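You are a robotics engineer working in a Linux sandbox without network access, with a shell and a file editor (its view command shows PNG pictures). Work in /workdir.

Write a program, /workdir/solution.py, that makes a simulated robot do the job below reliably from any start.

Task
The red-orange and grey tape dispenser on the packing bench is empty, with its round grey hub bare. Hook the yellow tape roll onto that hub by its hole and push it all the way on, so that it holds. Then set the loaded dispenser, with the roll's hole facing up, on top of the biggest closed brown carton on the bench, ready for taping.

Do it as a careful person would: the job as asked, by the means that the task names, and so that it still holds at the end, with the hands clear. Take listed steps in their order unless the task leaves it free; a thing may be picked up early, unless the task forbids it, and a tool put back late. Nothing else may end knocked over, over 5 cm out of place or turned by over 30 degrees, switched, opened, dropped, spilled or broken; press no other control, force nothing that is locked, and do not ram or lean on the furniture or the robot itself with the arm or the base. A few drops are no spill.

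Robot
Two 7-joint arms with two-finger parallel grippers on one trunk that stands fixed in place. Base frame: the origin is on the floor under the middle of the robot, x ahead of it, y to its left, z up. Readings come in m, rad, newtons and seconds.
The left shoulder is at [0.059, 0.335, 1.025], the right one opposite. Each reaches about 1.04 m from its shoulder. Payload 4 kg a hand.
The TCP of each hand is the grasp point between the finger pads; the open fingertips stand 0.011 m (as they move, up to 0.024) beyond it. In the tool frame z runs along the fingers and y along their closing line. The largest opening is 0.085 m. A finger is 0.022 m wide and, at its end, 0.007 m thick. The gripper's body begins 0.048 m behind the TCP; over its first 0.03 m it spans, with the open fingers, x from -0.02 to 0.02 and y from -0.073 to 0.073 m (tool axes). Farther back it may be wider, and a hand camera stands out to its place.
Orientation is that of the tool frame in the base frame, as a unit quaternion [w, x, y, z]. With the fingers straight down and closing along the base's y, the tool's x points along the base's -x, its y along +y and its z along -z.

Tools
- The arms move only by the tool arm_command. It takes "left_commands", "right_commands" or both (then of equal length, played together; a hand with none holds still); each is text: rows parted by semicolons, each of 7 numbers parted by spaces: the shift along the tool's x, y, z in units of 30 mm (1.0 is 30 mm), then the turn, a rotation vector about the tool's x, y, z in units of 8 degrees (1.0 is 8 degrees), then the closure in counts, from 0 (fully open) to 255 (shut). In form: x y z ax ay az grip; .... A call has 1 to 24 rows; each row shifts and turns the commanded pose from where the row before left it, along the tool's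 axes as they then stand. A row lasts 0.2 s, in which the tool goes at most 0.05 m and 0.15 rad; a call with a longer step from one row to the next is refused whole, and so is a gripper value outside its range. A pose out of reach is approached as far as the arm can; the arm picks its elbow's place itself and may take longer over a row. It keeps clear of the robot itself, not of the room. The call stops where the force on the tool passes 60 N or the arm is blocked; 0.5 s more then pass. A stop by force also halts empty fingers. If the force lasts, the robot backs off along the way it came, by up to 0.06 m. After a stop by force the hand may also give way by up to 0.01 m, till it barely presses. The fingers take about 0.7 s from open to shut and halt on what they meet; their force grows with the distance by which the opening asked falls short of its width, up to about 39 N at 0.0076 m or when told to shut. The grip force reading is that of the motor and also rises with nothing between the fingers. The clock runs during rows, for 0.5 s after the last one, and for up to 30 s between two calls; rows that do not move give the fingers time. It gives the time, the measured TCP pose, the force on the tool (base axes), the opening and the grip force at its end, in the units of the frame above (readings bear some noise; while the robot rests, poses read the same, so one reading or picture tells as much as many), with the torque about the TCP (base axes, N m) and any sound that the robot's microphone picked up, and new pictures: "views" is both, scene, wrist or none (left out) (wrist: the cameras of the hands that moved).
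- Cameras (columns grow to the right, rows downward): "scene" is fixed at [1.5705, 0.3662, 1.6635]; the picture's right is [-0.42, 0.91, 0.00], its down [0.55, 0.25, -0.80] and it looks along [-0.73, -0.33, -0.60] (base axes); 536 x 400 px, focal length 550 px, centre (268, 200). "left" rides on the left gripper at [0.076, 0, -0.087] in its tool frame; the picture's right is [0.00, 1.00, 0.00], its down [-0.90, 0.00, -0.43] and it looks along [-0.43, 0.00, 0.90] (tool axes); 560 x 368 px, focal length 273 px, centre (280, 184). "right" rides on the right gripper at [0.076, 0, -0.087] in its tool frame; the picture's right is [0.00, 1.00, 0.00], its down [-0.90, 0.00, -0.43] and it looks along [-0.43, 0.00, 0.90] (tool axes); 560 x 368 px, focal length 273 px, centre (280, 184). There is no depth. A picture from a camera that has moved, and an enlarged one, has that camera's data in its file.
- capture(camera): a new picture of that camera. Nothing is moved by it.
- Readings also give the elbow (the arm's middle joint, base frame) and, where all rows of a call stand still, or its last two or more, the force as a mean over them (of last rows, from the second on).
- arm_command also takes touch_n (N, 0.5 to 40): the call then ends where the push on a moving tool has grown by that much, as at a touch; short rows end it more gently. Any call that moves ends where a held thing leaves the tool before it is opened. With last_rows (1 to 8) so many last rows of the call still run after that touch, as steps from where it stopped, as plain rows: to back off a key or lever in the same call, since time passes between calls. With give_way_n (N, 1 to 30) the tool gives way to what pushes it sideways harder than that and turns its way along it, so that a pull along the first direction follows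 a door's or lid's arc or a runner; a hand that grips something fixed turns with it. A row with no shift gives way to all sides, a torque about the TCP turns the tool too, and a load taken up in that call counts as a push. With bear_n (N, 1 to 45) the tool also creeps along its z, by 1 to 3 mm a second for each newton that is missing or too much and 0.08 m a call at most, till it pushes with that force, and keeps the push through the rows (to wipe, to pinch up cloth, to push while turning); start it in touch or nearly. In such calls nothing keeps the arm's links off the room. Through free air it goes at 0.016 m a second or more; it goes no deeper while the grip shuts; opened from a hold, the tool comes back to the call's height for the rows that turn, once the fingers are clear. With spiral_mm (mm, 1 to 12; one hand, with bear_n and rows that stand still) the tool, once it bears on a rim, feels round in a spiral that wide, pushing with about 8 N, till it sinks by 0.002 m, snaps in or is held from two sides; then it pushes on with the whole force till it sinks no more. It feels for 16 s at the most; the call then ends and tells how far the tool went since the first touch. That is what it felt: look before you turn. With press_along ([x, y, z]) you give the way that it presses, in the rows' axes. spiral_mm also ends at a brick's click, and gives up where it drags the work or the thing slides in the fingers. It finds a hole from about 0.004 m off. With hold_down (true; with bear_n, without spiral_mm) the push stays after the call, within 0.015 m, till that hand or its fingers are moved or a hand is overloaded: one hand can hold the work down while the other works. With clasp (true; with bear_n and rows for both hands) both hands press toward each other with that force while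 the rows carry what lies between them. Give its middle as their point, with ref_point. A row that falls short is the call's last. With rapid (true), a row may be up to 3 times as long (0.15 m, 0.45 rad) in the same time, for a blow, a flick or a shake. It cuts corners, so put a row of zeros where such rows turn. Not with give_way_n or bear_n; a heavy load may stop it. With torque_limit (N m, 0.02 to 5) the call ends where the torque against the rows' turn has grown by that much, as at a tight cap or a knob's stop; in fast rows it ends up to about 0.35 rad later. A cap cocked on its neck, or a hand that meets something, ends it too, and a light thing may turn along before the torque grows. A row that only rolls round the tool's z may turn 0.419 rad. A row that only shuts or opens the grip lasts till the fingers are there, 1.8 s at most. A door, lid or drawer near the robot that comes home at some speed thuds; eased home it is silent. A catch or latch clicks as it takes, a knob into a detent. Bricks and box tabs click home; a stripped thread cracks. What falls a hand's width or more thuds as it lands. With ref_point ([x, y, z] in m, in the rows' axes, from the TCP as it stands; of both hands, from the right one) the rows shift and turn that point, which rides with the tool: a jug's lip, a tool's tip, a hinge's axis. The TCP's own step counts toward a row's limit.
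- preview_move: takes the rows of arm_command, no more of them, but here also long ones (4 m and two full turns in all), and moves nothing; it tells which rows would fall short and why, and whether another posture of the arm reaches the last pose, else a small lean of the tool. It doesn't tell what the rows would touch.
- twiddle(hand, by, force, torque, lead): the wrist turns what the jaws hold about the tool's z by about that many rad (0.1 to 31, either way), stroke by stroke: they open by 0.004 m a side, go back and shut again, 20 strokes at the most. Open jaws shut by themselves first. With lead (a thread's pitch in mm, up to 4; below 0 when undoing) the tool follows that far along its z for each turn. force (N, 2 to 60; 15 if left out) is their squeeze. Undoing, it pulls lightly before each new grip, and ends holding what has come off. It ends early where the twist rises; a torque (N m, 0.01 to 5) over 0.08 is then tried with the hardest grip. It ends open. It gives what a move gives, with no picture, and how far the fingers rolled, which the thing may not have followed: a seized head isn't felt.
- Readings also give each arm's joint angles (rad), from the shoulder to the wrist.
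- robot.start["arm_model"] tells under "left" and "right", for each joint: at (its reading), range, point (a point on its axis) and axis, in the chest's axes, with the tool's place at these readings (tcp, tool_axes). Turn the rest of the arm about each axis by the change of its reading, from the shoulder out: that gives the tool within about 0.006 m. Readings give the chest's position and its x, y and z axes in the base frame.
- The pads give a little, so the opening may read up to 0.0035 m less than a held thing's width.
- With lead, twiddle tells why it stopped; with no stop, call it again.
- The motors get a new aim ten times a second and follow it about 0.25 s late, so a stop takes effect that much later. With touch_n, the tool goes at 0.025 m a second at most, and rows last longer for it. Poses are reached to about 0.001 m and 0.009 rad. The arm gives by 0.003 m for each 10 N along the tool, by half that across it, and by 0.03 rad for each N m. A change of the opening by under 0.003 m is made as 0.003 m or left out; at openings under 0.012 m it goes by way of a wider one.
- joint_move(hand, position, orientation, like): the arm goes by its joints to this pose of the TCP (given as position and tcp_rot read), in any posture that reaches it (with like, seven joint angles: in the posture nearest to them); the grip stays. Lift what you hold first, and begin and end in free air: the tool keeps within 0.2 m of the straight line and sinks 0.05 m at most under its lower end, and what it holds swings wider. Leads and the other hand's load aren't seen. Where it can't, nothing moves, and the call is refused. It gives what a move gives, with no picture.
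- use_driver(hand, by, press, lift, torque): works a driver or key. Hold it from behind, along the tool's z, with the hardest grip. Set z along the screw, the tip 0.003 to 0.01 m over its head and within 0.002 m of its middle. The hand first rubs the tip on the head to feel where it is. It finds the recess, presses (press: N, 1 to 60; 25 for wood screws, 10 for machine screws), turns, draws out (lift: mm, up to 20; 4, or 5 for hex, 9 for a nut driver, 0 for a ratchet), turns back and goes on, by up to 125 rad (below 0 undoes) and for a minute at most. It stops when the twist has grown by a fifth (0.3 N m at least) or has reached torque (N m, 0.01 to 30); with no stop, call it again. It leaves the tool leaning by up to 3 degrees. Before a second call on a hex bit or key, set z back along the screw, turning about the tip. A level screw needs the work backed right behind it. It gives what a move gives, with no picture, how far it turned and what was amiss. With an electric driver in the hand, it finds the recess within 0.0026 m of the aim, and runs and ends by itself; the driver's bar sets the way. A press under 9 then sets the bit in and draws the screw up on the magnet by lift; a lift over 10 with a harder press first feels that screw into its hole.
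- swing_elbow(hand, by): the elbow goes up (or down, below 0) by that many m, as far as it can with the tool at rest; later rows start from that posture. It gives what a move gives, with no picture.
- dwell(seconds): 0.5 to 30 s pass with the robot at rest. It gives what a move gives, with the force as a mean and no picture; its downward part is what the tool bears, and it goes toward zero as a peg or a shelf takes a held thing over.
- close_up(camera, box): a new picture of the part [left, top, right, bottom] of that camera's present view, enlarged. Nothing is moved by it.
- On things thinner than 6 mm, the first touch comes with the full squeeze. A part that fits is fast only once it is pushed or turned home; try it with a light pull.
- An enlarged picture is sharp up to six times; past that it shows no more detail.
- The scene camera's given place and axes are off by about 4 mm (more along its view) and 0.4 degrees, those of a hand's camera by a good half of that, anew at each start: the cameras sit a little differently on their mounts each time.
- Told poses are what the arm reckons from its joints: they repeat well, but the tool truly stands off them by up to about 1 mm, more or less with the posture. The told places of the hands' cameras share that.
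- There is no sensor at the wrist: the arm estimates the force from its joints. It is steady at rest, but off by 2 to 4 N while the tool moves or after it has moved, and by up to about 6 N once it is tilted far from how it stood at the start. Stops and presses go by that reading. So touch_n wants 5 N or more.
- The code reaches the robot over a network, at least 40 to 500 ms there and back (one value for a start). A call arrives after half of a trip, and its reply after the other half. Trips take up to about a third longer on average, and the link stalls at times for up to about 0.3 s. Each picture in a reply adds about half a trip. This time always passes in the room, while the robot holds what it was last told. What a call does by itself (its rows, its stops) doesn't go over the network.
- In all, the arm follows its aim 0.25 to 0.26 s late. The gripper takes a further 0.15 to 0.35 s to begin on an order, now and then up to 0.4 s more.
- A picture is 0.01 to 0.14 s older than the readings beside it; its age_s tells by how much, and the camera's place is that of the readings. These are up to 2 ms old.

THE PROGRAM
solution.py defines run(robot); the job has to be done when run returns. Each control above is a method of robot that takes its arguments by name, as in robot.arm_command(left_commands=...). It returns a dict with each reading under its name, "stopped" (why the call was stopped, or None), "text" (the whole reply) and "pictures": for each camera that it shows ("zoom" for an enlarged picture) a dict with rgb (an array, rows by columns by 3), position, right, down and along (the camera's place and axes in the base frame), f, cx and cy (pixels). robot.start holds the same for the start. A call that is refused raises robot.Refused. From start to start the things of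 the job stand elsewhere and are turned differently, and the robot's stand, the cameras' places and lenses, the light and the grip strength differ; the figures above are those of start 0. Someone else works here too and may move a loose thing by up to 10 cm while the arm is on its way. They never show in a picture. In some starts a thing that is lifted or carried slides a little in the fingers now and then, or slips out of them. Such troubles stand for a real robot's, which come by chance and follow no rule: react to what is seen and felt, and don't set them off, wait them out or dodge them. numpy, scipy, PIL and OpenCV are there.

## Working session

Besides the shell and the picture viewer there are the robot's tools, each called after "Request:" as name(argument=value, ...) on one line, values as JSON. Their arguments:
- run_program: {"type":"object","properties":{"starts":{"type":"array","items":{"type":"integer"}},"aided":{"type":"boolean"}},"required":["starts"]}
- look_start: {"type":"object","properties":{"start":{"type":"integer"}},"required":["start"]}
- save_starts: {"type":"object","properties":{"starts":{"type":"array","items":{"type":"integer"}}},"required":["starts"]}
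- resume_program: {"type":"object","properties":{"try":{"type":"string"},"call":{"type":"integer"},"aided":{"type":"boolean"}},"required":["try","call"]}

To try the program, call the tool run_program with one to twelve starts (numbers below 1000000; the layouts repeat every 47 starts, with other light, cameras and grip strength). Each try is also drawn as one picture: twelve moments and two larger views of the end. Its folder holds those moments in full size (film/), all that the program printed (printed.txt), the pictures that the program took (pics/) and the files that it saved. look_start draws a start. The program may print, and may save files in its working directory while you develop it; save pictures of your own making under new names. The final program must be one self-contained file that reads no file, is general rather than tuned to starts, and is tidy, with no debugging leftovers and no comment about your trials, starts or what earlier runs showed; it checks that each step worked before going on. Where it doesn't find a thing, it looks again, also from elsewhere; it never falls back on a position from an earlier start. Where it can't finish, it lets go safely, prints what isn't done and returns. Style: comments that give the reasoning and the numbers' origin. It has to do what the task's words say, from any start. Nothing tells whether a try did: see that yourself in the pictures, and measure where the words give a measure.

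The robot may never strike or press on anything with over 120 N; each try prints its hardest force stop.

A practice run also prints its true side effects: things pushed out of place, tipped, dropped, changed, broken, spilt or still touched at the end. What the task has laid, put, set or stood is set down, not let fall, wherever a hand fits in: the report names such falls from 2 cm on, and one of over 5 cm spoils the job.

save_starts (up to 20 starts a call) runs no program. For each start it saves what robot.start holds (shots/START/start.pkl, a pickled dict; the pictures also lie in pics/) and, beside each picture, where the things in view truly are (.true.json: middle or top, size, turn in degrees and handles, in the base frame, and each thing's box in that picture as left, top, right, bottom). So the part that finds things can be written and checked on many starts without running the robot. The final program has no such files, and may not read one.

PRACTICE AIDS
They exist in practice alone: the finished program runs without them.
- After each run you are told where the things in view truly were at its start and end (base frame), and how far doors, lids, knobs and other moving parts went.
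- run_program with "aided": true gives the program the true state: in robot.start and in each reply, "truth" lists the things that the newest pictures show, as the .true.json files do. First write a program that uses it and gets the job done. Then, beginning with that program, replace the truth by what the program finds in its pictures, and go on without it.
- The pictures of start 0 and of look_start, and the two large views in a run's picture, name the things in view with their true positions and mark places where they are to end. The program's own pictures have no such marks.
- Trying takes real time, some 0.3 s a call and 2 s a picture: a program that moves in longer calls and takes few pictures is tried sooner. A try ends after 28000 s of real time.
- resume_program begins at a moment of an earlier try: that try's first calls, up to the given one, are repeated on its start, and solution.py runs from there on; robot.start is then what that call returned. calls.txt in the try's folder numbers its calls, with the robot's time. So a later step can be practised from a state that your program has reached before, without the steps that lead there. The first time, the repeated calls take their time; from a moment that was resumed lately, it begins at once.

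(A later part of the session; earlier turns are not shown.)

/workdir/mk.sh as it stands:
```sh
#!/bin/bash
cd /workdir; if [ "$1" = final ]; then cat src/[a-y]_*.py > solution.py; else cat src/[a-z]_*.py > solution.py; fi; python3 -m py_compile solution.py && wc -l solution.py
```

Request:
run_program(starts=[1000,1001,1002,1003,1004,1005,1006,1007,1008,1009,1010,1011])

```text
start 1000: the program ran to its end; ended at 127 s after 67 calls; force stops 0; side effects: none; picture: runs/035_start1000/film.png
truly, at the start (base frame, m): dispenser hub middle [0.756, 0.057, 0.743], turned to -0.0 degrees (shut 0.0, open 360.0); tape dispenser middle [0.765, 0.076, 0.749], turned 7.0 degrees; big carton middle [0.873, -0.285, 0.775], turned 36.0 degrees; wide tape roll middle [0.67, 0.23, 0.74], turned -90.0 degrees
truly, at the end (base frame, m): dispenser hub middle [0.861, -0.285, 0.873], turned to 8.9 degrees (shut 0.0, open 360.0); tape dispenser middle [0.878, -0.273, 0.879], turned -22.0 degrees; big carton middle [0.873, -0.285, 0.775], turned 36.0 degrees; wide tape roll middle [0.861, -0.285, 0.873], turned -127.0 degrees; packing carton front flap middle [0.87, 0.415, 0.87], turned to 6.0 degrees (shut -90.0, open 60.0); packing carton right flap middle [0.93, 0.33, 0.866], turned to 5.0 degrees (shut -90.0, open 60.0); packing carton left flap middle [0.93, 0.5, 0.866], turned to 7.0 degrees (shut -90.0, open 60.0)
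truly, parts that move: dispenser hub turns from 0 (shut) to 360 (open) degrees: -0 at the start, -0 to 9.1 on the way, 8.9 at the end; packing carton front flap turns from -90 (shut) to 60 (open) degrees: 6 at the start, 6 to 6 on the way, 6 at the end; packing carton right flap turns from -90 (shut) to 60 (open) degrees: 5 at the start, 5 to 5 on the way, 5 at the end; packing carton left flap turns from -90 (shut) to 60 (open) degrees: 7 at the start, 7 to 7 on the way, 7 at the end; packing carton back flap turns from -90 (shut) to 60 (open) degrees: 4 at the start, 4 to 4 on the way, 4 at the end; sheet end turns from -120 (shut) to 120 (open) degrees: 0 at the start, 0 to 0 on the way, 0 at the end; sheet end turns from -120 (shut) to 120 (open) degrees: 0 at the start, 0 to 0 on the way, 0 at the end; sheet end turns from -120 (shut) to 120 (open) degrees: 0 at the start, 0 to 0 on the way, 0 at the end
Done: the loaded dispenser stands on the big carton.

start 1001: the program ran to its end; ended at 121 s after 63 calls; force stops 0; side effects: none; picture: runs/035_start1001/film.png
truly, at the start (base frame, m): dispenser hub middle [0.795, -0.032, 0.743], turned to -0.0 degrees (shut 0.0, open 360.0); tape dispenser middle [0.785, -0.051, 0.749], turned -176.0 degrees; big carton middle [0.884, -0.262, 0.775], turned 111.0 degrees
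truly, at the end (base frame, m): dispenser hub middle [0.899, -0.255, 0.873], turned to -6.0 degrees (shut 0.0, open 360.0); tape dispenser middle [0.885, -0.271, 0.879], turned 172.0 degrees; big carton middle [0.884, -0.262, 0.775], turned 111.0 degrees; wide tape roll middle [0.899, -0.255, 0.873], turned -126.0 degrees
truly, parts that move: dispenser hub turns from 0 (shut) to 360 (open) degrees: -0 at the start, -6 to 2.2 on the way, -6 at the end; packing carton front flap turns from -90 (shut) to 60 (open) degrees: 6 at the start, 6 to 6 on the way, 6 at the end; packing carton right flap turns from -90 (shut) to 60 (open) degrees: 5 at the start, 5 to 5 on the way, 5 at the end; packing carton left flap turns from -90 (shut) to 60 (open) degrees: 7 at the start, 7 to 7 on the way, 7 at the end; packing carton back flap turns from -90 (shut) to 60 (open) degrees: 4 at the start, 4 to 4 on the way, 4 at the end; parcel scale tare button slides from 0 (shut) to 2 (open) mm: -0 at the start, -0 to -0 on the way, -0 at the end; sheet end turns from -120 (shut) to 120 (open) degrees: 0 at the start, 0 to 0 on the way, 0 at the end
Done: the loaded dispenser stands on the big carton.

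start 1002: the program ran to its end; ended at 139 s after 69 calls; force stops 0; side effects: none; picture: runs/035_start1002/film.png
truly, at the start (base frame, m): dispenser hub middle [0.642, 0.152, 0.743], turned to -0.0 degrees (shut 0.0, open 360.0); tape dispenser middle [0.632, 0.133, 0.749], turned -175.0 degrees; big carton middle [0.955, -0.096, 0.775], turned -27.0 degrees; wide tape roll middle [0.72, 0.33, 0.74], turned -90.0 degrees
truly, at the end (base frame, m): dispenser hub middle [0.971, -0.092, 0.873], turned to -4.5 degrees (shut 0.0, open 360.0); tape dispenser middle [0.953, -0.103, 0.879], turned 156.0 degrees; big carton middle [0.955, -0.096, 0.775], turned -27.0 degrees; packing carton front flap middle [0.92, 0.515, 0.87], turned to 6.0 degrees (shut -90.0, open 60.0)
truly, parts that move: dispenser hub turns from 0 (shut) to 360 (open) degrees: -0 at the start, -8.5 to -0 on the way, -4.5 at the end; packing carton front flap turns from -90 (shut) to 60 (open) degrees: 6 at the start, 6 to 6 on the way, 6 at the end; packing carton right flap turns from -90 (shut) to 60 (open) degrees: 5 at the start, 5 to 5 on the way, 5 at the end; packing carton left flap turns from -90 (shut) to 60 (open) degrees: 7 at the start, 7 to 7 on the way, 7 at the end; packing carton back flap turns from -90 (shut) to 60 (open) degrees: 4 at the start, 4 to 4 on the way, 4 at the end; sheet end turns from -120 (shut) to 120 (open) degrees: 0 at the start, 0 to 0 on the way, 0 at the end; sheet end turns from -120 (shut) to 120 (open) degrees: 0 at the start, 0 to 0 on the way, 0 at the end; sheet end turns from -120 (shut) to 120 (open) degrees: 0 at the start, 0 to 0 on the way, 0 at the end
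Done: the loaded dispenser stands on the big carton.

start 1003: the program ran to its end; ended at 124 s after 64 calls; force stops 0; side effects: none; picture: runs/035_start1003/film.png
truly, at the start (base frame, m): dispenser hub middle [0.758, 0.047, 0.743], turned to -0.0 degrees (shut 0.0, open 360.0); tape dispenser middle [0.74, 0.058, 0.749], turned 91.0 degrees; big carton middle [0.673, -0.248, 0.775], turned -112.0 degrees; wide tape roll middle [0.72, 0.28, 0.74], turned -90.0 degrees
truly, at the end (base frame, m): dispenser hub middle [0.681, -0.263, 0.873], turned to -2.2 degrees (shut 0.0, open 360.0); tape dispenser middle [0.667, -0.247, 0.879], turned 75.0 degrees; big carton middle [0.673, -0.248, 0.775], turned -112.0 degrees; wide tape roll middle [0.681, -0.263, 0.873], turned -125.0 degrees; packing carton front flap middle [0.92, 0.465, 0.87], turned to 6.0 degrees (shut -90.0, open 60.0)
truly, parts that move: dispenser hub turns from 0 (shut) to 360 (open) degrees: -0 at the start, -4.2 to 1 on the way, -2.2 at the end; packing carton front flap turns from -90 (shut) to 60 (open) degrees: 6 at the start, 6 to 6 on the way, 6 at the end; packing carton right flap turns from -90 (shut) to 60 (open) degrees: 5 at the start, 5 to 5 on the way, 5 at the end; packing carton left flap turns from -90 (shut) to 60 (open) degrees: 7 at the start, 7 to 7 on the way, 7 at the end; packing carton back flap turns from -90 (shut) to 60 (open) degrees: 4 at the start, 4 to 4 on the way, 4 at the end; parcel scale tare button slides from 0 (shut) to 2 (open) mm: -0 at the start, -0 to -0 on the way, -0 at the end
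Done: the loaded dispenser stands on the big carton.

start 1004: the program ran to its end; ended at 149 s after 69 calls; force stops 0; side effects: none; picture: runs/035_start1004/film.png
truly, at the start (base frame, m): dispenser hub middle [0.662, 0.12, 0.743], turned to -0.0 degrees (shut 0.0, open 360.0); tape dispenser middle [0.67, 0.1, 0.749], turned -125.0 degrees; big carton middle [0.914, -0.241, 0.775], turned 164.0 degrees; wide tape roll middle [0.72, 0.28, 0.74], turned -90.0 degrees
truly, at the end (base frame, m): dispenser hub middle [0.918, -0.228, 0.873], turned to -12.0 degrees (shut 0.0, open 360.0); tape dispenser middle [0.92, -0.25, 0.879], turned -142.0 degrees; big carton middle [0.914, -0.241, 0.775], turned 164.0 degrees; packing carton front flap middle [0.92, 0.465, 0.87], turned to 6.0 degrees (shut -90.0, open 60.0); wide tape roll middle [0.918, -0.228, 0.873], turned -135.0 degrees
truly, parts that move: dispenser hub turns from 0 (shut) to 360 (open) degrees: -0 at the start, -12.2 to 1.9 on the way, -12 at the end; packing carton front flap turns from -90 (shut) to 60 (open) degrees: 6 at the start, 6 to 6 on the way, 6 at the end; packing carton right flap turns from -90 (shut) to 60 (open) degrees: 5 at the start, 5 to 5 on the way, 5 at the end; packing carton left flap turns from -90 (shut) to 60 (open) degrees: 7 at the start, 7 to 7 on the way, 7 at the end; packing carton back flap turns from -90 (shut) to 60 (open) degrees: 4 at the start, 4 to 4 on the way, 4 at the end; parcel scale tare button slides from 0 (shut) to 2 (open) mm: -0 at the start, -0 to -0 on the way, -0 at the end; sheet end turns from -120 (shut) to 120 (open) degrees: 0 at the start, 0 to 0 on the way, 0 at the end; sheet end turns from -120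 (shut) to 120 (open) degrees: 0 at the start, 0 to 0 on the way, 0 at the end
Done: the loaded dispenser stands on the big carton.

start 1005: the program ran to its end; ended at 125 s after 67 calls; force stops 0; side effects: none; picture: runs/035_start1005/film.png
truly, at the start (base frame, m): dispenser hub middle [0.819, 0.027, 0.743], turned to -0.0 degrees (shut 0.0, open 360.0); tape dispenser middle [0.798, 0.031, 0.749], turned 112.0 degrees; big carton middle [0.891, -0.289, 0.775], turned 136.0 degrees; wide tape roll middle [0.77, 0.23, 0.74], turned -90.0 degrees
truly, at the end (base frame, m): dispenser hub middle [0.901, -0.304, 0.873], turned to -3.4 degrees (shut 0.0, open 360.0); tape dispenser middle [0.884, -0.291, 0.879], turned 85.0 degrees; big carton middle [0.891, -0.289, 0.775], turned 136.0 degrees; wide tape roll middle [0.901, -0.304, 0.873], turned -133.0 degrees
truly, parts that move: dispenser hub turns from 0 (shut) to 360 (open) degrees: -0 at the start, -3.6 to 0.9 on the way, -3.4 at the end; packing carton front flap turns from -90 (shut) to 60 (open) degrees: 6 at the start, 6 to 6 on the way, 6 at the end; packing carton right flap turns from -90 (shut) to 60 (open) degrees: 5 at the start, 5 to 5 on the way, 5 at the end; packing carton left flap turns from -90 (shut) to 60 (open) degrees: 7 at the start, 7 to 7 on the way, 7 at the end; packing carton back flap turns from -90 (shut) to 60 (open) degrees: 4 at the start, 4 to 4 on the way, 4 at the end; parcel scale tare button slides from 0 (shut) to 2 (open) mm: -0 at the start, -0 to -0 on the way, -0 at the end; sheet end turns from -120 (shut) to 120 (open) degrees: 0 at the start, 0 to 0 on the way, 0 at the end
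Done: the loaded dispenser stands on the big carton.

start 1006: the program ran to its end; ended at 130 s after 64 calls; force stops 0; side effects: none; picture: runs/035_start1006/film.png
truly, at the start (base frame, m): dispenser hub middle [0.909, 0.011, 0.743], turned to -0.0 degrees (shut 0.0, open 360.0); tape dispenser middle [0.912, 0.032, 0.749], turned 24.0 degrees; big carton middle [0.601, -0.045, 0.775], turned 177.0 degrees; wide tape roll middle [0.67, 0.28, 0.74], turned -90.0 degrees
truly, at the end (base frame, m): dispenser hub middle [0.597, -0.057, 0.873], turned to -0.3 degrees (shut 0.0, open 360.0); tape dispenser middle [0.607, -0.038, 0.879], turned 6.0 degrees; big carton middle [0.601, -0.045, 0.775], turned 177.0 degrees; wide tape roll middle [0.597, -0.057, 0.873], turned -133.0 degrees; packing carton front flap middle [0.87, 0.465, 0.87], turned to 6.0 degrees (shut -90.0, open 60.0); packing carton right flap middle [0.93, 0.38, 0.866], turned to 5.0 degrees (shut -90.0, open 60.0)
truly, parts that move: dispenser hub turns from 0 (shut) to 360 (open) degrees: -0 at the start, -11.5 to 0.2 on the way, -0.3 at the end; packing carton front flap turns from -90 (shut) to 60 (open) degrees: 6 at the start, 6 to 6 on the way, 6 at the end; packing carton right flap turns from -90 (shut) to 60 (open) degrees: 5 at the start, 5 to 5 on the way, 5 at the end; packing carton back flap turns from -90 (shut) to 60 (open) degrees: 4 at the start, 4 to 4 on the way, 4 at the end; packing carton left flap turns from -90 (shut) to 60 (open) degrees: 7 at the start, 7 to 7 on the way, 7 at the end; sheet end turns from -120 (shut) to 120 (open) degrees: 0 at the start, 0 to 0 on the way, 0 at the end; sheet end turns from -120 (shut) to 120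 (open) degrees: -0 at the start, -0 to -0 on the way, -0 at the end
Done: the loaded dispenser stands on the big carton.

start 1007: the program ran to its end; ended at 125 s after 67 calls; force stops 0; side effects: none; picture: runs/035_start1007/film.png
truly, at the start (base frame, m): dispenser hub middle [0.595, 0.119, 0.743], turned to -0.0 degrees (shut 0.0, open 360.0); tape dispenser middle [0.592, 0.098, 0.749], turned -156.0 degrees; big carton middle [0.759, -0.231, 0.775], turned 20.0 degrees
truly, at the end (base frame, m): dispenser hub middle [0.772, -0.224, 0.873], turned to -2.0 degrees (shut 0.0, open 360.0); tape dispenser middle [0.759, -0.241, 0.879], turned 174.0 degrees; big carton middle [0.759, -0.231, 0.775], turned 20.0 degrees; wide tape roll middle [0.772, -0.224, 0.873], turned -141.0 degrees; packing carton front flap middle [0.87, 0.515, 0.87], turned to 6.0 degrees (shut -90.0, open 60.0); packing carton right flap middle [0.93, 0.43, 0.866], turned to 5.0 degrees (shut -90.0, open 60.0)
truly, parts that move: dispenser hub turns from 0 (shut) to 360 (open) degrees: -0 at the start, -2 to 3.9 on the way, -2 at the end; packing carton front flap turns from -90 (shut) to 60 (open) degrees: 6 at the start, 6 to 6 on the way, 6 at the end; packing carton right flap turns from -90 (shut) to 60 (open) degrees: 5 at the start, 5 to 5 on the way, 5 at the end; packing carton left flap turns from -90 (shut) to 60 (open) degrees: 7 at the start, 7 to 7 on the way, 7 at the end; packing carton back flap turns from -90 (shut) to 60 (open) degrees: 4 at the start, 4 to 4 on the way, 4 at the end
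Done: the loaded dispenser stands on the big carton.

start 1008: the program ran to its end; ended at 142 s after 71 calls; force stops 0; side effects: none; picture: runs/035_start1008/film.png
truly, at the start (base frame, m): dispenser hub middle [0.616, 0.083, 0.743], turned to -0.0 degrees (shut 0.0, open 360.0); tape dispenser middle [0.597, 0.073, 0.749], turned 149.0 degrees; big carton middle [0.895, -0.265, 0.775], turned 35.0 degrees
truly, at the end (base frame, m): dispenser hub middle [0.912, -0.264, 0.873], turned to -8.3 degrees (shut 0.0, open 360.0); tape dispenser middle [0.892, -0.271, 0.879], turned 141.0 degrees; big carton middle [0.895, -0.265, 0.775], turned 35.0 degrees; packing carton front flap middle [0.87, 0.465, 0.87], turned to 6.0 degrees (shut -90.0, open 60.0); wide tape roll middle [0.912, -0.264, 0.873], turned -125.0 degrees; packing carton right flap middle [0.93, 0.38, 0.866], turned to 5.0 degrees (shut -90.0, open 60.0)
truly, parts that move: dispenser hub turns from 0 (shut) to 360 (open) degrees: -0 at the start, -8.3 to -0 on the way, -8.3 at the end; packing carton front flap turns from -90 (shut) to 60 (open) degrees: 6 at the start, 6 to 6 on the way, 6 at the end; packing carton right flap turns from -90 (shut) to 60 (open) degrees: 5 at the start, 5 to 5 on the way, 5 at the end; packing carton left flap turns from -90 (shut) to 60 (open) degrees: 7 at the start, 7 to 7 on the way, 7 at the end; packing carton back flap turns from -90 (shut) to 60 (open) degrees: 4 at the start, 4 to 4 on the way, 4 at the end; parcel scale tare button slides from 0 (shut) to 2 (open) mm: -0 at the start, -0 to -0 on the way, -0 at the end; sheet end turns from -120 (shut) to 120 (open) degrees: 0 at the start, 0 to 0 on the way, 0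 at the end; sheet end turns from -120 (shut) to 120 (open) degrees: 0 at the start, 0 to 0 on the way, 0 at the end
Done: the loaded dispenser stands on the big carton.

start 1009: the program ran to its end; ended at 135 s after 63 calls; force stops 0; side effects: none; picture: runs/035_start1009/film.png
truly, at the start (base frame, m): dispenser hub middle [0.881, 0.103, 0.743], turned to -0.0 degrees (shut 0.0, open 360.0); tape dispenser middle [0.877, 0.124, 0.749], turned 43.0 degrees; big carton middle [0.782, -0.156, 0.775], turned 174.0 degrees
truly, at the end (base frame, m): dispenser hub middle [0.776, -0.165, 0.873], turned to 1.7 degrees (shut 0.0, open 360.0); tape dispenser middle [0.783, -0.145, 0.879], turned 13.0 degrees; big carton middle [0.782, -0.156, 0.775], turned 174.0 degrees; wide tape roll middle [0.776, -0.165, 0.873], turned -139.0 degrees; packing carton front flap middle [0.92, 0.515, 0.87], turned to 6.0 degrees (shut -90.0, open 60.0)
truly, parts that move: dispenser hub turns from 0 (shut) to 360 (open) degrees: -0 at the start, -2.2 to 4.3 on the way, 1.7 at the end; packing carton front flap turns from -90 (shut) to 60 (open) degrees: 6 at the start, 6 to 6 on the way, 6 at the end; packing carton right flap turns from -90 (shut) to 60 (open) degrees: 5 at the start, 5 to 5 on the way, 5 at the end; packing carton back flap turns from -90 (shut) to 60 (open) degrees: 4 at the start, 4 to 4 on the way, 4 at the end; packing carton left flap turns from -90 (shut) to 60 (open) degrees: 7 at the start, 7 to 7 on the way, 7 at the end; sheet end turns from -120 (shut) to 120 (open) degrees: 0 at the start, 0 to 0 on the way, 0 at the end
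Done: the loaded dispenser stands on the big carton.

start 1010: the program ran to its end; ended at 127 s after 63 calls; force stops 0; side effects: none; picture: runs/035_start1010/film.png
truly, at the start (base frame, m): dispenser hub middle [0.697, 0.097, 0.743], turned to -0.0 degrees (shut 0.0, open 360.0); tape dispenser middle [0.713, 0.111, 0.749], turned -14.0 degrees; big carton middle [0.836, -0.26, 0.775], turned -29.0 degrees; wide tape roll middle [0.67, 0.28, 0.74], turned -90.0 degrees
truly, at the end (base frame, m): dispenser hub middle [0.82, -0.263, 0.873], turned to 1.4 degrees (shut 0.0, open 360.0); tape dispenser middle [0.84, -0.257, 0.879], turned -42.0 degrees; big carton middle [0.836, -0.26, 0.775], turned -29.0 degrees; wide tape roll middle [0.82, -0.263, 0.873], turned -126.0 degrees; packing carton front flap middle [0.87, 0.465, 0.87], turned to 6.0 degrees (shut -90.0, open 60.0); packing carton right flap middle [0.93, 0.38, 0.866], turned to 5.0 degrees (shut -90.0, open 60.0)
truly, parts that move: dispenser hub turns from 0 (shut) to 360 (open) degrees: -0 at the start, -3.5 to 1.4 on the way, 1.4 at the end; packing carton front flap turns from -90 (shut) to 60 (open) degrees: 6 at the start, 6 to 6 on the way, 6 at the end; packing carton right flap turns from -90 (shut) to 60 (open) degrees: 5 at the start, 5 to 5 on the way, 5 at the end; packing carton back flap turns from -90 (shut) to 60 (open) degrees: 4 at the start, 4 to 4 on the way, 4 at the end; packing carton left flap turns from -90 (shut) to 60 (open) degrees: 7 at the start, 7 to 7 on the way, 7 at the end; sheet end turns from -120 (shut) to 120 (open) degrees: 0 at the start, 0 to 0 on the way, 0 at the end; sheet end turns from -120 (shut) to 120 (open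) degrees: 0 at the start, 0 to 0 on the way, 0 at the end
Done: the loaded dispenser stands on the big carton.

start 1011: the program ran to its end; ended at 115 s after 64 calls; force stops 0; side effects: none; picture: runs/035_start1011/film.png
truly, at the start (base frame, m): dispenser hub middle [0.597, -0.064, 0.743], turned to -0.0 degrees (shut 0.0, open 360.0); tape dispenser middle [0.611, -0.08, 0.749], turned -105.0 degrees; big carton middle [0.701, -0.301, 0.775], turned 177.0 degrees; wide tape roll middle [0.67, 0.28, 0.74], turned -90.0 degrees
truly, at the end (base frame, m): dispenser hub middle [0.706, -0.287, 0.873], turned to 4.0 degrees (shut 0.0, open 360.0); tape dispenser middle [0.714, -0.307, 0.879], turned -127.0 degrees; big carton middle [0.701, -0.301, 0.775], turned 177.0 degrees; wide tape roll middle [0.706, -0.287, 0.873], turned -140.0 degrees; packing carton front flap middle [0.87, 0.465, 0.87], turned to 6.0 degrees (shut -90.0, open 60.0); packing carton right flap middle [0.93, 0.38, 0.866], turned to 5.0 degrees (shut -90.0, open 60.0)
truly, parts that move: dispenser hub turns from 0 (shut) to 360 (open) degrees: -0 at the start, -0 to 10.8 on the way, 4 at the end; packing carton front flap turns from -90 (shut) to 60 (open) degrees: 6 at the start, 6 to 6 on the way, 6 at the end; packing carton right flap turns from -90 (shut) to 60 (open) degrees: 5 at the start, 5 to 5 on the way, 5 at the end; packing carton left flap turns from -90 (shut) to 60 (open) degrees: 7 at the start, 7 to 7 on the way, 7 at the end; packing carton back flap turns from -90 (shut) to 60 (open) degrees: 4 at the start, 4 to 4 on the way, 4 at the end; parcel scale tare button slides from 0 (shut) to 2 (open) mm: -0 at the start, -0 to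 -0 on the way, -0 at the end
Done: the loaded dispenser stands on the big carton.
```

```bash
cd /workdir; ls runs/035_start1000 runs/035_start1000/film | head -30; cat > ends.py <<'EOF'
import sys,glob,cv2,numpy as np
ims=[]
for d in sorted(sum([glob.glob(f'runs/{a}*') for a in sys.argv[1:]],[])):
    im=cv2.imread(d+'/film.png')[600:1000,52:588]
    im=cv2.resize(im[60:400,0:400],(300,255),interpolation=cv2.INTER_AREA); cv2.putText(im,d.split('start')[1],(4,16),0,0.55,(255,255,255),2); ims.append(im)
while len(ims)%4: ims.append(ims[0]*0)
cv2.imwrite('v/ends.png',np.vstack([np.hstack(ims[i:i+4]) for i in range(0,len(ims),4)]))
EOF
python3 ends.py 035
```

```text
runs/035_start1000:
calls.txt
film
film.png
pics
printed.txt
solution.py

runs/035_start1000/film:
00_0s.png
01_9s.png
02_29s.png
03_41s.png
04_55s.png
05_65s.png
06_77s.png
07_90s.png
08_100s.png
09_112s.png
10_121s.png
11_127s.png
```

View /workdir/v/ends.png

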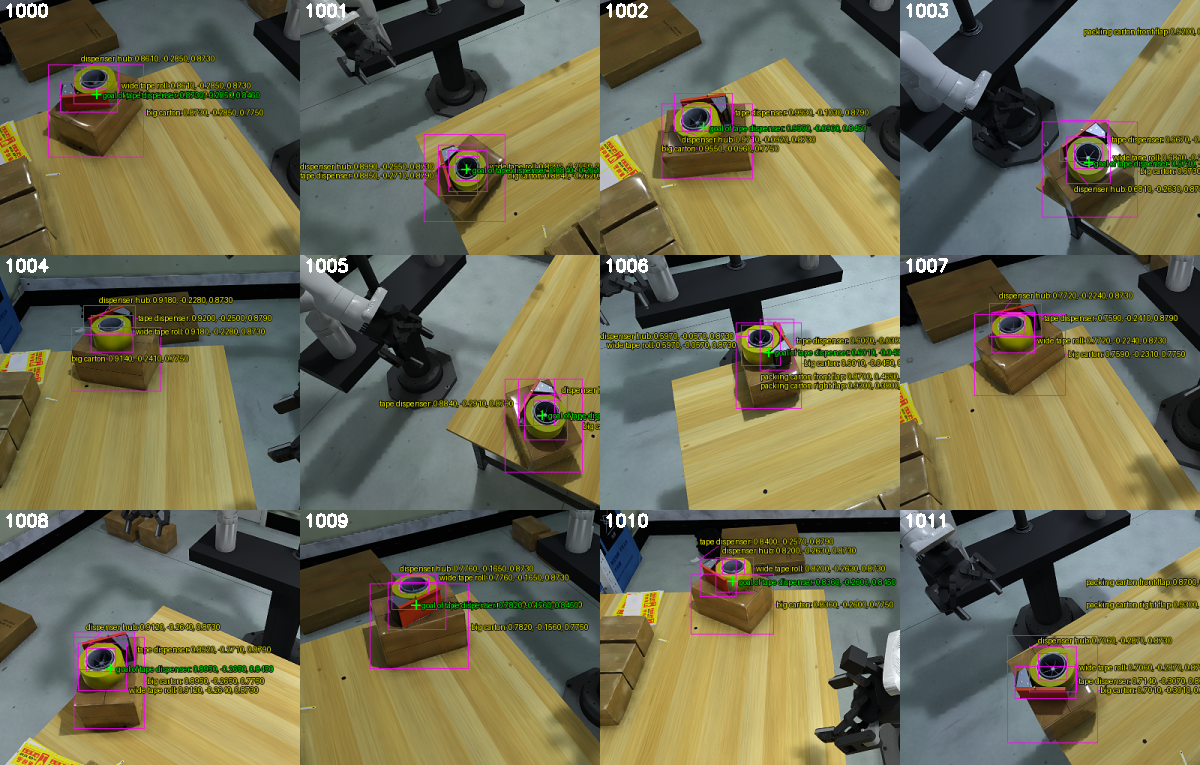

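Request:
run_program(starts=[1012,1013,1014,1015,1016,1017,1018,1019,1020,1021,1022,1023])

```text
start 1012: the program ran to its end; ended at 123 s after 62 calls; force stops 0; side effects: none; picture: runs/036_start1012/film.png
truly, at the start (base frame, m): dispenser hub middle [0.694, 0.11, 0.743], turned to -0.0 degrees (shut 0.0, open 360.0); tape dispenser middle [0.713, 0.099, 0.749], turned -87.0 degrees; big carton middle [0.69, -0.186, 0.775], turned -27.0 degrees
truly, at the end (base frame, m): dispenser hub middle [0.686, -0.174, 0.873], turned to -4.1 degrees (shut 0.0, open 360.0); tape dispenser middle [0.702, -0.188, 0.879], turned -99.0 degrees; big carton middle [0.69, -0.186, 0.775], turned -27.0 degrees; wide tape roll middle [0.686, -0.174, 0.873], turned -136.0 degrees; packing carton front flap middle [0.92, 0.515, 0.87], turned to 6.0 degrees (shut -90.0, open 60.0)
truly, parts that move: dispenser hub turns from 0 (shut) to 360 (open) degrees: -0 at the start, -4.1 to 0.8 on the way, -4.1 at the end; packing carton front flap turns from -90 (shut) to 60 (open) degrees: 6 at the start, 6 to 6 on the way, 6 at the end; packing carton right flap turns from -90 (shut) to 60 (open) degrees: 5 at the start, 5 to 5 on the way, 5 at the end; packing carton back flap turns from -90 (shut) to 60 (open) degrees: 4 at the start, 4 to 4 on the way, 4 at the end; packing carton left flap turns from -90 (shut) to 60 (open) degrees: 7 at the start, 7 to 7 on the way, 7 at the end
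Done: the loaded dispenser stands on the big carton.

start 1013: the program ran to its end; ended at 137 s after 69 calls; force stops 0; side effects: none; picture: runs/036_start1013/film.png
truly, at the start (base frame, m): dispenser hub middle [0.76, 0.112, 0.743], turned to -0.0 degrees (shut 0.0, open 360.0); tape dispenser middle [0.78, 0.118, 0.749], turned -40.0 degrees; big carton middle [0.997, -0.128, 0.775], turned -145.0 degrees
truly, at the end (base frame, m): dispenser hub middle [0.986, -0.126, 0.873], turned to -0.7 degrees (shut 0.0, open 360.0); tape dispenser middle [1.007, -0.124, 0.879], turned -51.0 degrees; big carton middle [0.997, -0.128, 0.775], turned -145.0 degrees
truly, parts that move: dispenser hub turns from 0 (shut) to 360 (open) degrees: -0 at the start, -0.8 to 2.1 on the way, -0.7 at the end; packing carton front flap turns from -90 (shut) to 60 (open) degrees: 6 at the start, 6 to 6 on the way, 6 at the end; packing carton right flap turns from -90 (shut) to 60 (open) degrees: 5 at the start, 5 to 5 on the way, 5 at the end; packing carton back flap turns from -90 (shut) to 60 (open) degrees: 4 at the start, 4 to 4 on the way, 4 at the end; packing carton left flap turns from -90 (shut) to 60 (open) degrees: 7 at the start, 7 to 7 on the way, 7 at the end; sheet end turns from -120 (shut) to 120 (open) degrees: 0 at the start, 0 to 0 on the way, 0 at the end; sheet end turns from -120 (shut) to 120 (open) degrees: 0 at the start, 0 to 0 on the way, 0 at the end; sheet end turns from -120 (shut) to 120 (open) degrees: 0 at the start, 0 to 0 on the way, 0 at the end
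Done: the loaded dispenser stands on the big carton.

start 1014: the program ran to its end; ended at 123 s after 63 calls; force stops 0; side effects: none; picture: runs/036_start1014/film.png
truly, at the start (base frame, m): dispenser hub middle [0.639, -0.137, 0.743], turned to -0.0 degrees (shut 0.0, open 360.0); tape dispenser middle [0.619, -0.13, 0.749], turned 103.0 degrees; big carton middle [0.942, -0.173, 0.775], turned 150.0 degrees; wide tape roll middle [0.72, 0.28, 0.74], turned -90.0 degrees
truly, at the end (base frame, m): dispenser hub middle [0.95, -0.184, 0.873], turned to 6.7 degrees (shut 0.0, open 360.0); tape dispenser middle [0.933, -0.171, 0.879], turned 87.0 degrees; big carton middle [0.942, -0.173, 0.775], turned 150.0 degrees; packing carton front flap middle [0.92, 0.465, 0.87], turned to 6.0 degrees (shut -90.0, open 60.0)
truly, parts that move: dispenser hub turns from 0 (shut) to 360 (open) degrees: -0 at the start, -2.2 to 6.7 on the way, 6.7 at the end; packing carton front flap turns from -90 (shut) to 60 (open) degrees: 6 at the start, 6 to 6 on the way, 6 at the end; packing carton right flap turns from -90 (shut) to 60 (open) degrees: 5 at the start, 5 to 5 on the way, 5 at the end; packing carton left flap turns from -90 (shut) to 60 (open) degrees: 7 at the start, 7 to 7 on the way, 7 at the end; packing carton back flap turns from -90 (shut) to 60 (open) degrees: 4 at the start, 4 to 4 on the way, 4 at the end; parcel scale tare button slides from 0 (shut) to 2 (open) mm: -0 at the start, -0 to -0 on the way, -0 at the end; sheet end turns from -120 (shut) to 120 (open) degrees: 0 at the start, 0 to 0 on the way, 0 at the end; sheet end turns from -120 (shut) to 120 (open) degrees: -0 at the start, -0 to -0 on the way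, -0 at the end
Done: the loaded dispenser stands on the big carton.

start 1015: the program ran to its end; ended at 161 s after 80 calls; force stops 0; side effects: none; picture: runs/036_start1015/film.png
truly, at the start (base frame, m): dispenser hub middle [0.889, 0.18, 0.743], turned to -0.0 degrees (shut 0.0, open 360.0); tape dispenser middle [0.909, 0.172, 0.749], turned -78.0 degrees; big carton middle [0.943, -0.153, 0.775], turned -10.0 degrees
truly, at the end (base frame, m): dispenser hub middle [0.938, -0.139, 0.873], turned to -3.2 degrees (shut 0.0, open 360.0); tape dispenser middle [0.954, -0.154, 0.879], turned -99.0 degrees; big carton middle [0.943, -0.153, 0.775], turned -10.0 degrees; packing carton front flap middle [0.92, 0.465, 0.87], turned to 6.0 degrees (shut -90.0, open 60.0)
truly, parts that move: dispenser hub turns from 0 (shut) to 360 (open) degrees: -0 at the start, -3.2 to 1.8 on the way, -3.2 at the end; packing carton front flap turns from -90 (shut) to 60 (open) degrees: 6 at the start, 6 to 6 on the way, 6 at the end; packing carton right flap turns from -90 (shut) to 60 (open) degrees: 5 at the start, 5 to 5 on the way, 5 at the end; packing carton left flap turns from -90 (shut) to 60 (open) degrees: 7 at the start, 7 to 7 on the way, 7 at the end; packing carton back flap turns from -90 (shut) to 60 (open) degrees: 4 at the start, 4 to 4 on the way, 4 at the end; parcel scale tare button slides from 0 (shut) to 2 (open) mm: -0 at the start, -0 to -0 on the way, -0 at the end; sheet end turns from -120 (shut) to 120 (open) degrees: 0 at the start, 0 to 0 on the way, 0 at the end; sheet end turns from -120 (shut) to 120 (open) degrees: 0 at the start, 0 to 0 on the way, 0 at the end
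Done: the loaded dispenser stands on the big carton.

start 1016: the program ran to its end; ended at 128 s after 66 calls; force stops 0; side effects: none; picture: runs/036_start1016/film.png
truly, at the start (base frame, m): dispenser hub middle [0.892, 0.042, 0.743], turned to -0.0 degrees (shut 0.0, open 360.0); tape dispenser middle [0.894, 0.063, 0.749], turned 28.0 degrees; big carton middle [0.838, -0.274, 0.775], turned 118.0 degrees; wide tape roll middle [0.72, 0.23, 0.74], turned -90.0 degrees
truly, at the end (base frame, m): dispenser hub middle [0.827, -0.286, 0.873], turned to 11.3 degrees (shut 0.0, open 360.0); tape dispenser middle [0.837, -0.267, 0.879], turned 6.0 degrees; big carton middle [0.838, -0.274, 0.775], turned 118.0 degrees; wide tape roll middle [0.827, -0.286, 0.873], turned -125.0 degrees; packing carton front flap middle [0.92, 0.415, 0.87], turned to 6.0 degrees (shut -90.0, open 60.0)
truly, parts that move: dispenser hub turns from 0 (shut) to 360 (open) degrees: -0 at the start, -1.3 to 11.3 on the way, 11.3 at the end; packing carton front flap turns from -90 (shut) to 60 (open) degrees: 6 at the start, 6 to 6 on the way, 6 at the end; packing carton right flap turns from -90 (shut) to 60 (open) degrees: 5 at the start, 5 to 5 on the way, 5 at the end; packing carton back flap turns from -90 (shut) to 60 (open) degrees: 4 at the start, 4 to 4 on the way, 4 at the end; packing carton left flap turns from -90 (shut) to 60 (open) degrees: 7 at the start, 7 to 7 on the way, 7 at the end; sheet end turns from -120 (shut) to 120 (open) degrees: 0 at the start, 0 to 0 on the way, 0 at the end
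Done: the loaded dispenser stands on the big carton.

start 1017: the program ran to its end; ended at 488 s after 261 calls; force stops 0; side effects: none; picture: runs/036_start1017/film.png
truly, at the start (base frame, m): dispenser hub middle [0.83, -0.119, 0.743], turned to -0.0 degrees (shut 0.0, open 360.0); tape dispenser middle [0.845, -0.104, 0.749], turned -13.0 degrees; big carton middle [0.715, -0.32, 0.775], turned -35.0 degrees
truly, at the end (base frame, m): dispenser hub middle [0.699, -0.32, 0.873], turned to 8.9 degrees (shut 0.0, open 360.0); tape dispenser middle [0.72, -0.316, 0.879], turned -47.0 degrees; big carton middle [0.715, -0.32, 0.775], turned -35.0 degrees; wide tape roll middle [0.699, -0.32, 0.873], turned -136.0 degrees; packing carton front flap middle [0.87, 0.415, 0.87], turned to 6.0 degrees (shut -90.0, open 60.0); packing carton right flap middle [0.93, 0.33, 0.866], turned to 5.0 degrees (shut -90.0, open 60.0); packing carton left flap middle [0.93, 0.5, 0.866], turned to 7.0 degrees (shut -90.0, open 60.0)
truly, parts that move: dispenser hub turns from 0 (shut) to 360 (open) degrees: -0 at the start, -3.2 to 8.9 on the way, 8.9 at the end; packing carton front flap turns from -90 (shut) to 60 (open) degrees: 6 at the start, 6 to 6 on the way, 6 at the end; packing carton right flap turns from -90 (shut) to 60 (open) degrees: 5 at the start, 5 to 5 on the way, 5 at the end; packing carton left flap turns from -90 (shut) to 60 (open) degrees: 7 at the start, 7 to 7 on the way, 7 at the end; packing carton back flap turns from -90 (shut) to 60 (open) degrees: 4 at the start, 4 to 4 on the way, 4 at the end; sheet end turns from -120 (shut) to 120 (open) degrees: 0 at the start, 0 to 0 on the way, 0 at the end; sheet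 end turns from -120 (shut) to 120 (open) degrees: 0 at the start, 0 to 0 on the way, 0 at the end; sheet end turns from -120 (shut) to 120 (open) degrees: -0 at the start, -0 to -0 on the way, -0 at the end
Setback: the big carton is no longer where it was
Setback: the big carton is no longer where it was
Setback: the big carton is no longer where it was
Setback: the big carton is no longer where it was
Setback: the big carton is no longer where it was
Setback: the big carton is no longer where it was
Done: the loaded dispenser stands on the big carton.

start 1018: the program ran to its end; ended at 133 s after 66 calls; force stops 0; side effects: none; picture: runs/036_start1018/film.png
truly, at the start (base frame, m): dispenser hub middle [0.64, -0.067, 0.743], turned to -0.0 degrees (shut 0.0, open 360.0); tape dispenser middle [0.658, -0.056, 0.749], turned -25.0 degrees; big carton middle [0.637, -0.311, 0.775], turned -1.0 degrees; wide tape roll middle [0.67, 0.28, 0.74], turned -90.0 degrees
truly, at the end (base frame, m): dispenser hub middle [0.62, -0.311, 0.873], turned to -2.8 degrees (shut 0.0, open 360.0); tape dispenser middle [0.641, -0.309, 0.879], turned -52.0 degrees; big carton middle [0.637, -0.311, 0.775], turned -1.0 degrees; wide tape roll middle [0.62, -0.311, 0.873], turned -145.0 degrees; packing carton front flap middle [0.87, 0.465, 0.87], turned to 6.0 degrees (shut -90.0, open 60.0); packing carton right flap middle [0.93, 0.38, 0.866], turned to 5.0 degrees (shut -90.0, open 60.0)
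truly, parts that move: dispenser hub turns from 0 (shut) to 360 (open) degrees: -0 at the start, -6.1 to 0.6 on the way, -2.8 at the end; packing carton front flap turns from -90 (shut) to 60 (open) degrees: 6 at the start, 6 to 6 on the way, 6 at the end; packing carton right flap turns from -90 (shut) to 60 (open) degrees: 5 at the start, 5 to 5 on the way, 5 at the end; packing carton back flap turns from -90 (shut) to 60 (open) degrees: 4 at the start, 4 to 4 on the way, 4 at the end; packing carton left flap turns from -90 (shut) to 60 (open) degrees: 7 at the start, 7 to 7 on the way, 7 at the end
Done: the loaded dispenser stands on the big carton.

start 1019: the program ran to its end; ended at 134 s after 63 calls; force stops 0; side effects: none; picture: runs/036_start1019/film.png
truly, at the start (base frame, m): dispenser hub middle [0.897, 0.052, 0.743], turned to -0.0 degrees (shut 0.0, open 360.0); tape dispenser middle [0.901, 0.031, 0.749], turned -137.0 degrees; big carton middle [0.818, -0.226, 0.775], turned -168.0 degrees
truly, at the end (base frame, m): dispenser hub middle [0.831, -0.217, 0.873], turned to -8.0 degrees (shut 0.0, open 360.0); tape dispenser middle [0.827, -0.238, 0.879], turned -157.0 degrees; big carton middle [0.818, -0.226, 0.775], turned -168.0 degrees; wide tape roll middle [0.831, -0.217, 0.873], turned -121.0 degrees; packing carton front flap middle [0.92, 0.515, 0.87], turned to 6.0 degrees (shut -90.0, open 60.0)
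truly, parts that move: dispenser hub turns from 0 (shut) to 360 (open) degrees: -0 at the start, -8 to 1.3 on the way, -8 at the end; packing carton front flap turns from -90 (shut) to 60 (open) degrees: 6 at the start, 6 to 6 on the way, 6 at the end; packing carton right flap turns from -90 (shut) to 60 (open) degrees: 5 at the start, 5 to 5 on the way, 5 at the end; packing carton left flap turns from -90 (shut) to 60 (open) degrees: 7 at the start, 7 to 7 on the way, 7 at the end; packing carton back flap turns from -90 (shut) to 60 (open) degrees: 4 at the start, 4 to 4 on the way, 4 at the end; sheet end turns from -120 (shut) to 120 (open) degrees: 0 at the start, 0 to 0 on the way, 0 at the end; sheet end turns from -120 (shut) to 120 (open) degrees: 0 at the start, 0 to 0 on the way, 0 at the end; sheet end turns from -120 (shut) to 120 (open) degrees: -0 at the start, -0 to -0 on the way, -0 at the end
Done: the loaded dispenser stands on the big carton.

start 1020: the program ran to its end; ended at 122 s after 65 calls; force stops 0; side effects: none; picture: runs/036_start1020/film.png
truly, at the start (base frame, m): dispenser hub middle [0.867, 0.13, 0.743], turned to -0.0 degrees (shut 0.0, open 360.0); tape dispenser middle [0.888, 0.126, 0.749], turned -68.0 degrees; big carton middle [0.755, -0.255, 0.775], turned -35.0 degrees; wide tape roll middle [0.72, 0.28, 0.74], turned -90.0 degrees
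truly, at the end (base frame, m): dispenser hub middle [0.752, -0.24, 0.873], turned to -0.1 degrees (shut 0.0, open 360.0); tape dispenser middle [0.767, -0.256, 0.879], turned -104.0 degrees; big carton middle [0.755, -0.255, 0.775], turned -35.0 degrees; wide tape roll middle [0.752, -0.24, 0.873], turned -141.0 degrees; packing carton front flap middle [0.92, 0.465, 0.87], turned to 6.0 degrees (shut -90.0, open 60.0)
truly, parts that move: dispenser hub turns from 0 (shut) to 360 (open) degrees: -0 at the start, -1.3 to 1.8 on the way, -0.1 at the end; packing carton front flap turns from -90 (shut) to 60 (open) degrees: 6 at the start, 6 to 6 on the way, 6 at the end; packing carton right flap turns from -90 (shut) to 60 (open) degrees: 5 at the start, 5 to 5 on the way, 5 at the end; packing carton back flap turns from -90 (shut) to 60 (open) degrees: 4 at the start, 4 to 4 on the way, 4 at the end; packing carton left flap turns from -90 (shut) to 60 (open) degrees: 7 at the start, 7 to 7 on the way, 7 at the end
Done: the loaded dispenser stands on the big carton.

start 1021: the program ran to its end; ended at 124 s after 63 calls; force stops 0; side effects: none; picture: runs/036_start1021/film.png
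truly, at the start (base frame, m): dispenser hub middle [0.913, 0.035, 0.743], turned to -0.0 degrees (shut 0.0, open 360.0); tape dispenser middle [0.921, 0.055, 0.749], turned 10.0 degrees; big carton middle [0.978, -0.242, 0.775], turned 97.0 degrees
truly, at the end (base frame, m): dispenser hub middle [0.968, -0.253, 0.873], turned to 6.9 degrees (shut 0.0, open 360.0); tape dispenser middle [0.978, -0.234, 0.879], turned 5.0 degrees; big carton middle [0.978, -0.242, 0.775], turned 97.0 degrees
truly, parts that move: dispenser hub turns from 0 (shut) to 360 (open) degrees: -0 at the start, -0.9 to 6.9 on the way, 6.9 at the end; packing carton right flap turns from -90 (shut) to 60 (open) degrees: 5 at the start, 5 to 5 on the way, 5 at the end; packing carton front flap turns from -90 (shut) to 60 (open) degrees: 6 at the start, 6 to 6 on the way, 6 at the end; packing carton back flap turns from -90 (shut) to 60 (open) degrees: 4 at the start, 4 to 4 on the way, 4 at the end; packing carton left flap turns from -90 (shut) to 60 (open) degrees: 7 at the start, 7 to 7 on the way, 7 at the end; sheet end turns from -120 (shut) to 120 (open) degrees: 0 at the start, 0 to 0 on the way, 0 at the end; sheet end turns from -120 (shut) to 120 (open) degrees: 0 at the start, 0 to 0 on the way, 0 at the end; sheet end turns from -120 (shut) to 120 (open) degrees: 0 at the start, 0 to 0 on the way, 0 at the end
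Done: the loaded dispenser stands on the big carton.

start 1022: the program ran to its end; ended at 120 s after 67 calls; force stops 0; side effects: none; picture: runs/036_start1022/film.png
truly, at the start (base frame, m): dispenser hub middle [0.592, 0.119, 0.743], turned to -0.0 degrees (shut 0.0, open 360.0); tape dispenser middle [0.613, 0.12, 0.749], turned -55.0 degrees; big carton middle [0.786, -0.153, 0.775], turned 5.0 degrees; wide tape roll middle [0.72, 0.33, 0.74], turned -90.0 degrees
truly, at the end (base frame, m): dispenser hub middle [0.776, -0.136, 0.873], turned to -5.6 degrees (shut 0.0, open 360.0); tape dispenser middle [0.795, -0.145, 0.879], turned -83.0 degrees; big carton middle [0.786, -0.153, 0.775], turned 5.0 degrees; wide tape roll middle [0.776, -0.136, 0.873], turned -141.0 degrees; packing carton front flap middle [0.92, 0.515, 0.87], turned to 6.0 degrees (shut -90.0, open 60.0)
truly, parts that move: dispenser hub turns from 0 (shut) to 360 (open) degrees: -0 at the start, -5.7 to 0.2 on the way, -5.6 at the end; packing carton front flap turns from -90 (shut) to 60 (open) degrees: 6 at the start, 6 to 6 on the way, 6 at the end; packing carton right flap turns from -90 (shut) to 60 (open) degrees: 5 at the start, 5 to 5 on the way, 5 at the end; packing carton back flap turns from -90 (shut) to 60 (open) degrees: 4 at the start, 4 to 4 on the way, 4 at the end; packing carton left flap turns from -90 (shut) to 60 (open) degrees: 7 at the start, 7 to 7 on the way, 7 at the end
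Done: the loaded dispenser stands on the big carton.

start 1023: the program ran to its end; ended at 119 s after 64 calls; force stops 0; side effects: none; picture: runs/036_start1023/film.png
truly, at the start (base frame, m): dispenser hub middle [0.673, 0.01, 0.743], turned to -0.0 degrees (shut 0.0, open 360.0); tape dispenser middle [0.674, -0.011, 0.749], turned -145.0 degrees; big carton middle [0.735, -0.268, 0.775], turned 45.0 degrees
truly, at the end (base frame, m): dispenser hub middle [0.745, -0.253, 0.873], turned to -5.8 degrees (shut 0.0, open 360.0); tape dispenser middle [0.738, -0.273, 0.879], turned -167.0 degrees; big carton middle [0.735, -0.268, 0.775], turned 45.0 degrees; wide tape roll middle [0.745, -0.253, 0.873], turned -139.0 degrees; packing carton front flap middle [0.92, 0.465, 0.87], turned to 6.0 degrees (shut -90.0, open 60.0)
truly, parts that move: dispenser hub turns from 0 (shut) to 360 (open) degrees: -0 at the start, -5.8 to 1.2 on the way, -5.8 at the end; packing carton front flap turns from -90 (shut) to 60 (open) degrees: 6 at the start, 6 to 6 on the way, 6 at the end; packing carton right flap turns from -90 (shut) to 60 (open) degrees: 5 at the start, 5 to 5 on the way, 5 at the end; packing carton left flap turns from -90 (shut) to 60 (open) degrees: 7 at the start, 7 to 7 on the way, 7 at the end; packing carton back flap turns from -90 (shut) to 60 (open) degrees: 4 at the start, 4 to 4 on the way, 4 at the end; parcel scale tare button slides from 0 (shut) to 2 (open) mm: -0 at the start, -0 to -0 on the way, -0 at the end
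Done: the loaded dispenser stands on the big carton.
```

```bash
cd /workdir; cp solution.py final_v1.py; ./mk.sh
```

```text
1357 solution.py
```

Request:
run_program(starts=[1017,1015], aided=true)

```text
start 1017: the program ran to its end; ended at 167 s after 94 calls; force stops 0; side effects: none; picture: runs/037_start1017/film.png
truly, at the start (base frame, m): dispenser hub middle [0.83, -0.119, 0.743], turned to -0.0 degrees (shut 0.0, open 360.0); tape dispenser middle [0.845, -0.104, 0.749], turned -13.0 degrees; big carton middle [0.715, -0.32, 0.775], turned -35.0 degrees
truly, at the end (base frame, m): dispenser hub middle [0.739, -0.289, 0.873], turned to -0.6 degrees (shut 0.0, open 360.0); tape dispenser middle [0.76, -0.289, 0.879], turned -58.0 degrees; big carton middle [0.752, -0.292, 0.775], turned -36.0 degrees; wide tape roll middle [0.739, -0.289, 0.873], turned -155.0 degrees; packing carton front flap middle [0.87, 0.415, 0.87], turned to 6.0 degrees (shut -90.0, open 60.0); packing carton right flap middle [0.93, 0.33, 0.866], turned to 5.0 degrees (shut -90.0, open 60.0); packing carton left flap middle [0.93, 0.5, 0.866], turned to 7.0 degrees (shut -90.0, open 60.0)
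truly, parts that move: dispenser hub turns from 0 (shut) to 360 (open) degrees: -0 at the start, -2.1 to 0.9 on the way, -0.6 at the end; packing carton front flap turns from -90 (shut) to 60 (open) degrees: 6 at the start, 6 to 6 on the way, 6 at the end; packing carton right flap turns from -90 (shut) to 60 (open) degrees: 5 at the start, 5 to 5 on the way, 5 at the end; packing carton left flap turns from -90 (shut) to 60 (open) degrees: 7 at the start, 7 to 7 on the way, 7 at the end; packing carton back flap turns from -90 (shut) to 60 (open) degrees: 4 at the start, 4 to 4 on the way, 4 at the end; sheet end turns from -120 (shut) to 120 (open) degrees: 0 at the start, 0 to 0 on the way, 0 at the end; sheet end turns from -120 (shut) to 120 (open) degrees: 0 at the start, 0 to 0 on the way, 0 at the end; sheet end turns from -120 (shut) to 120 (open) degrees: -0 at the start, -0 to -0 on the way, -0 at the end
Setback: the big carton is no longer where it was
Done: the loaded dispenser stands on the big carton.

start 1015: the program ran to its end; ended at 154 s after 81 calls; force stops 0; side effects: none; picture: runs/037_start1015/film.png
truly, at the start (base frame, m): dispenser hub middle [0.889, 0.18, 0.743], turned to -0.0 degrees (shut 0.0, open 360.0); tape dispenser middle [0.909, 0.172, 0.749], turned -78.0 degrees; big carton middle [0.943, -0.153, 0.775], turned -10.0 degrees
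truly, at the end (base frame, m): dispenser hub middle [0.938, -0.138, 0.873], turned to -1.2 degrees (shut 0.0, open 360.0); tape dispenser middle [0.953, -0.152, 0.879], turned -100.0 degrees; big carton middle [0.943, -0.153, 0.775], turned -10.0 degrees; packing carton front flap middle [0.92, 0.465, 0.87], turned to 6.0 degrees (shut -90.0, open 60.0)
truly, parts that move: dispenser hub turns from 0 (shut) to 360 (open) degrees: -0 at the start, -1.4 to 3.3 on the way, -1.2 at the end; packing carton front flap turns from -90 (shut) to 60 (open) degrees: 6 at the start, 6 to 6 on the way, 6 at the end; packing carton right flap turns from -90 (shut) to 60 (open) degrees: 5 at the start, 5 to 5 on the way, 5 at the end; packing carton left flap turns from -90 (shut) to 60 (open) degrees: 7 at the start, 7 to 7 on the way, 7 at the end; packing carton back flap turns from -90 (shut) to 60 (open) degrees: 4 at the start, 4 to 4 on the way, 4 at the end; parcel scale tare button slides from 0 (shut) to 2 (open) mm: -0 at the start, -0 to -0 on the way, -0 at the end; sheet end turns from -120 (shut) to 120 (open) degrees: 0 at the start, 0 to 0 on the way, 0 at the end; sheet end turns from -120 (shut) to 120 (open) degrees: 0 at the start, 0 to 0 on the way, 0 at the end
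Done: the loaded dispenser stands on the big carton.
```

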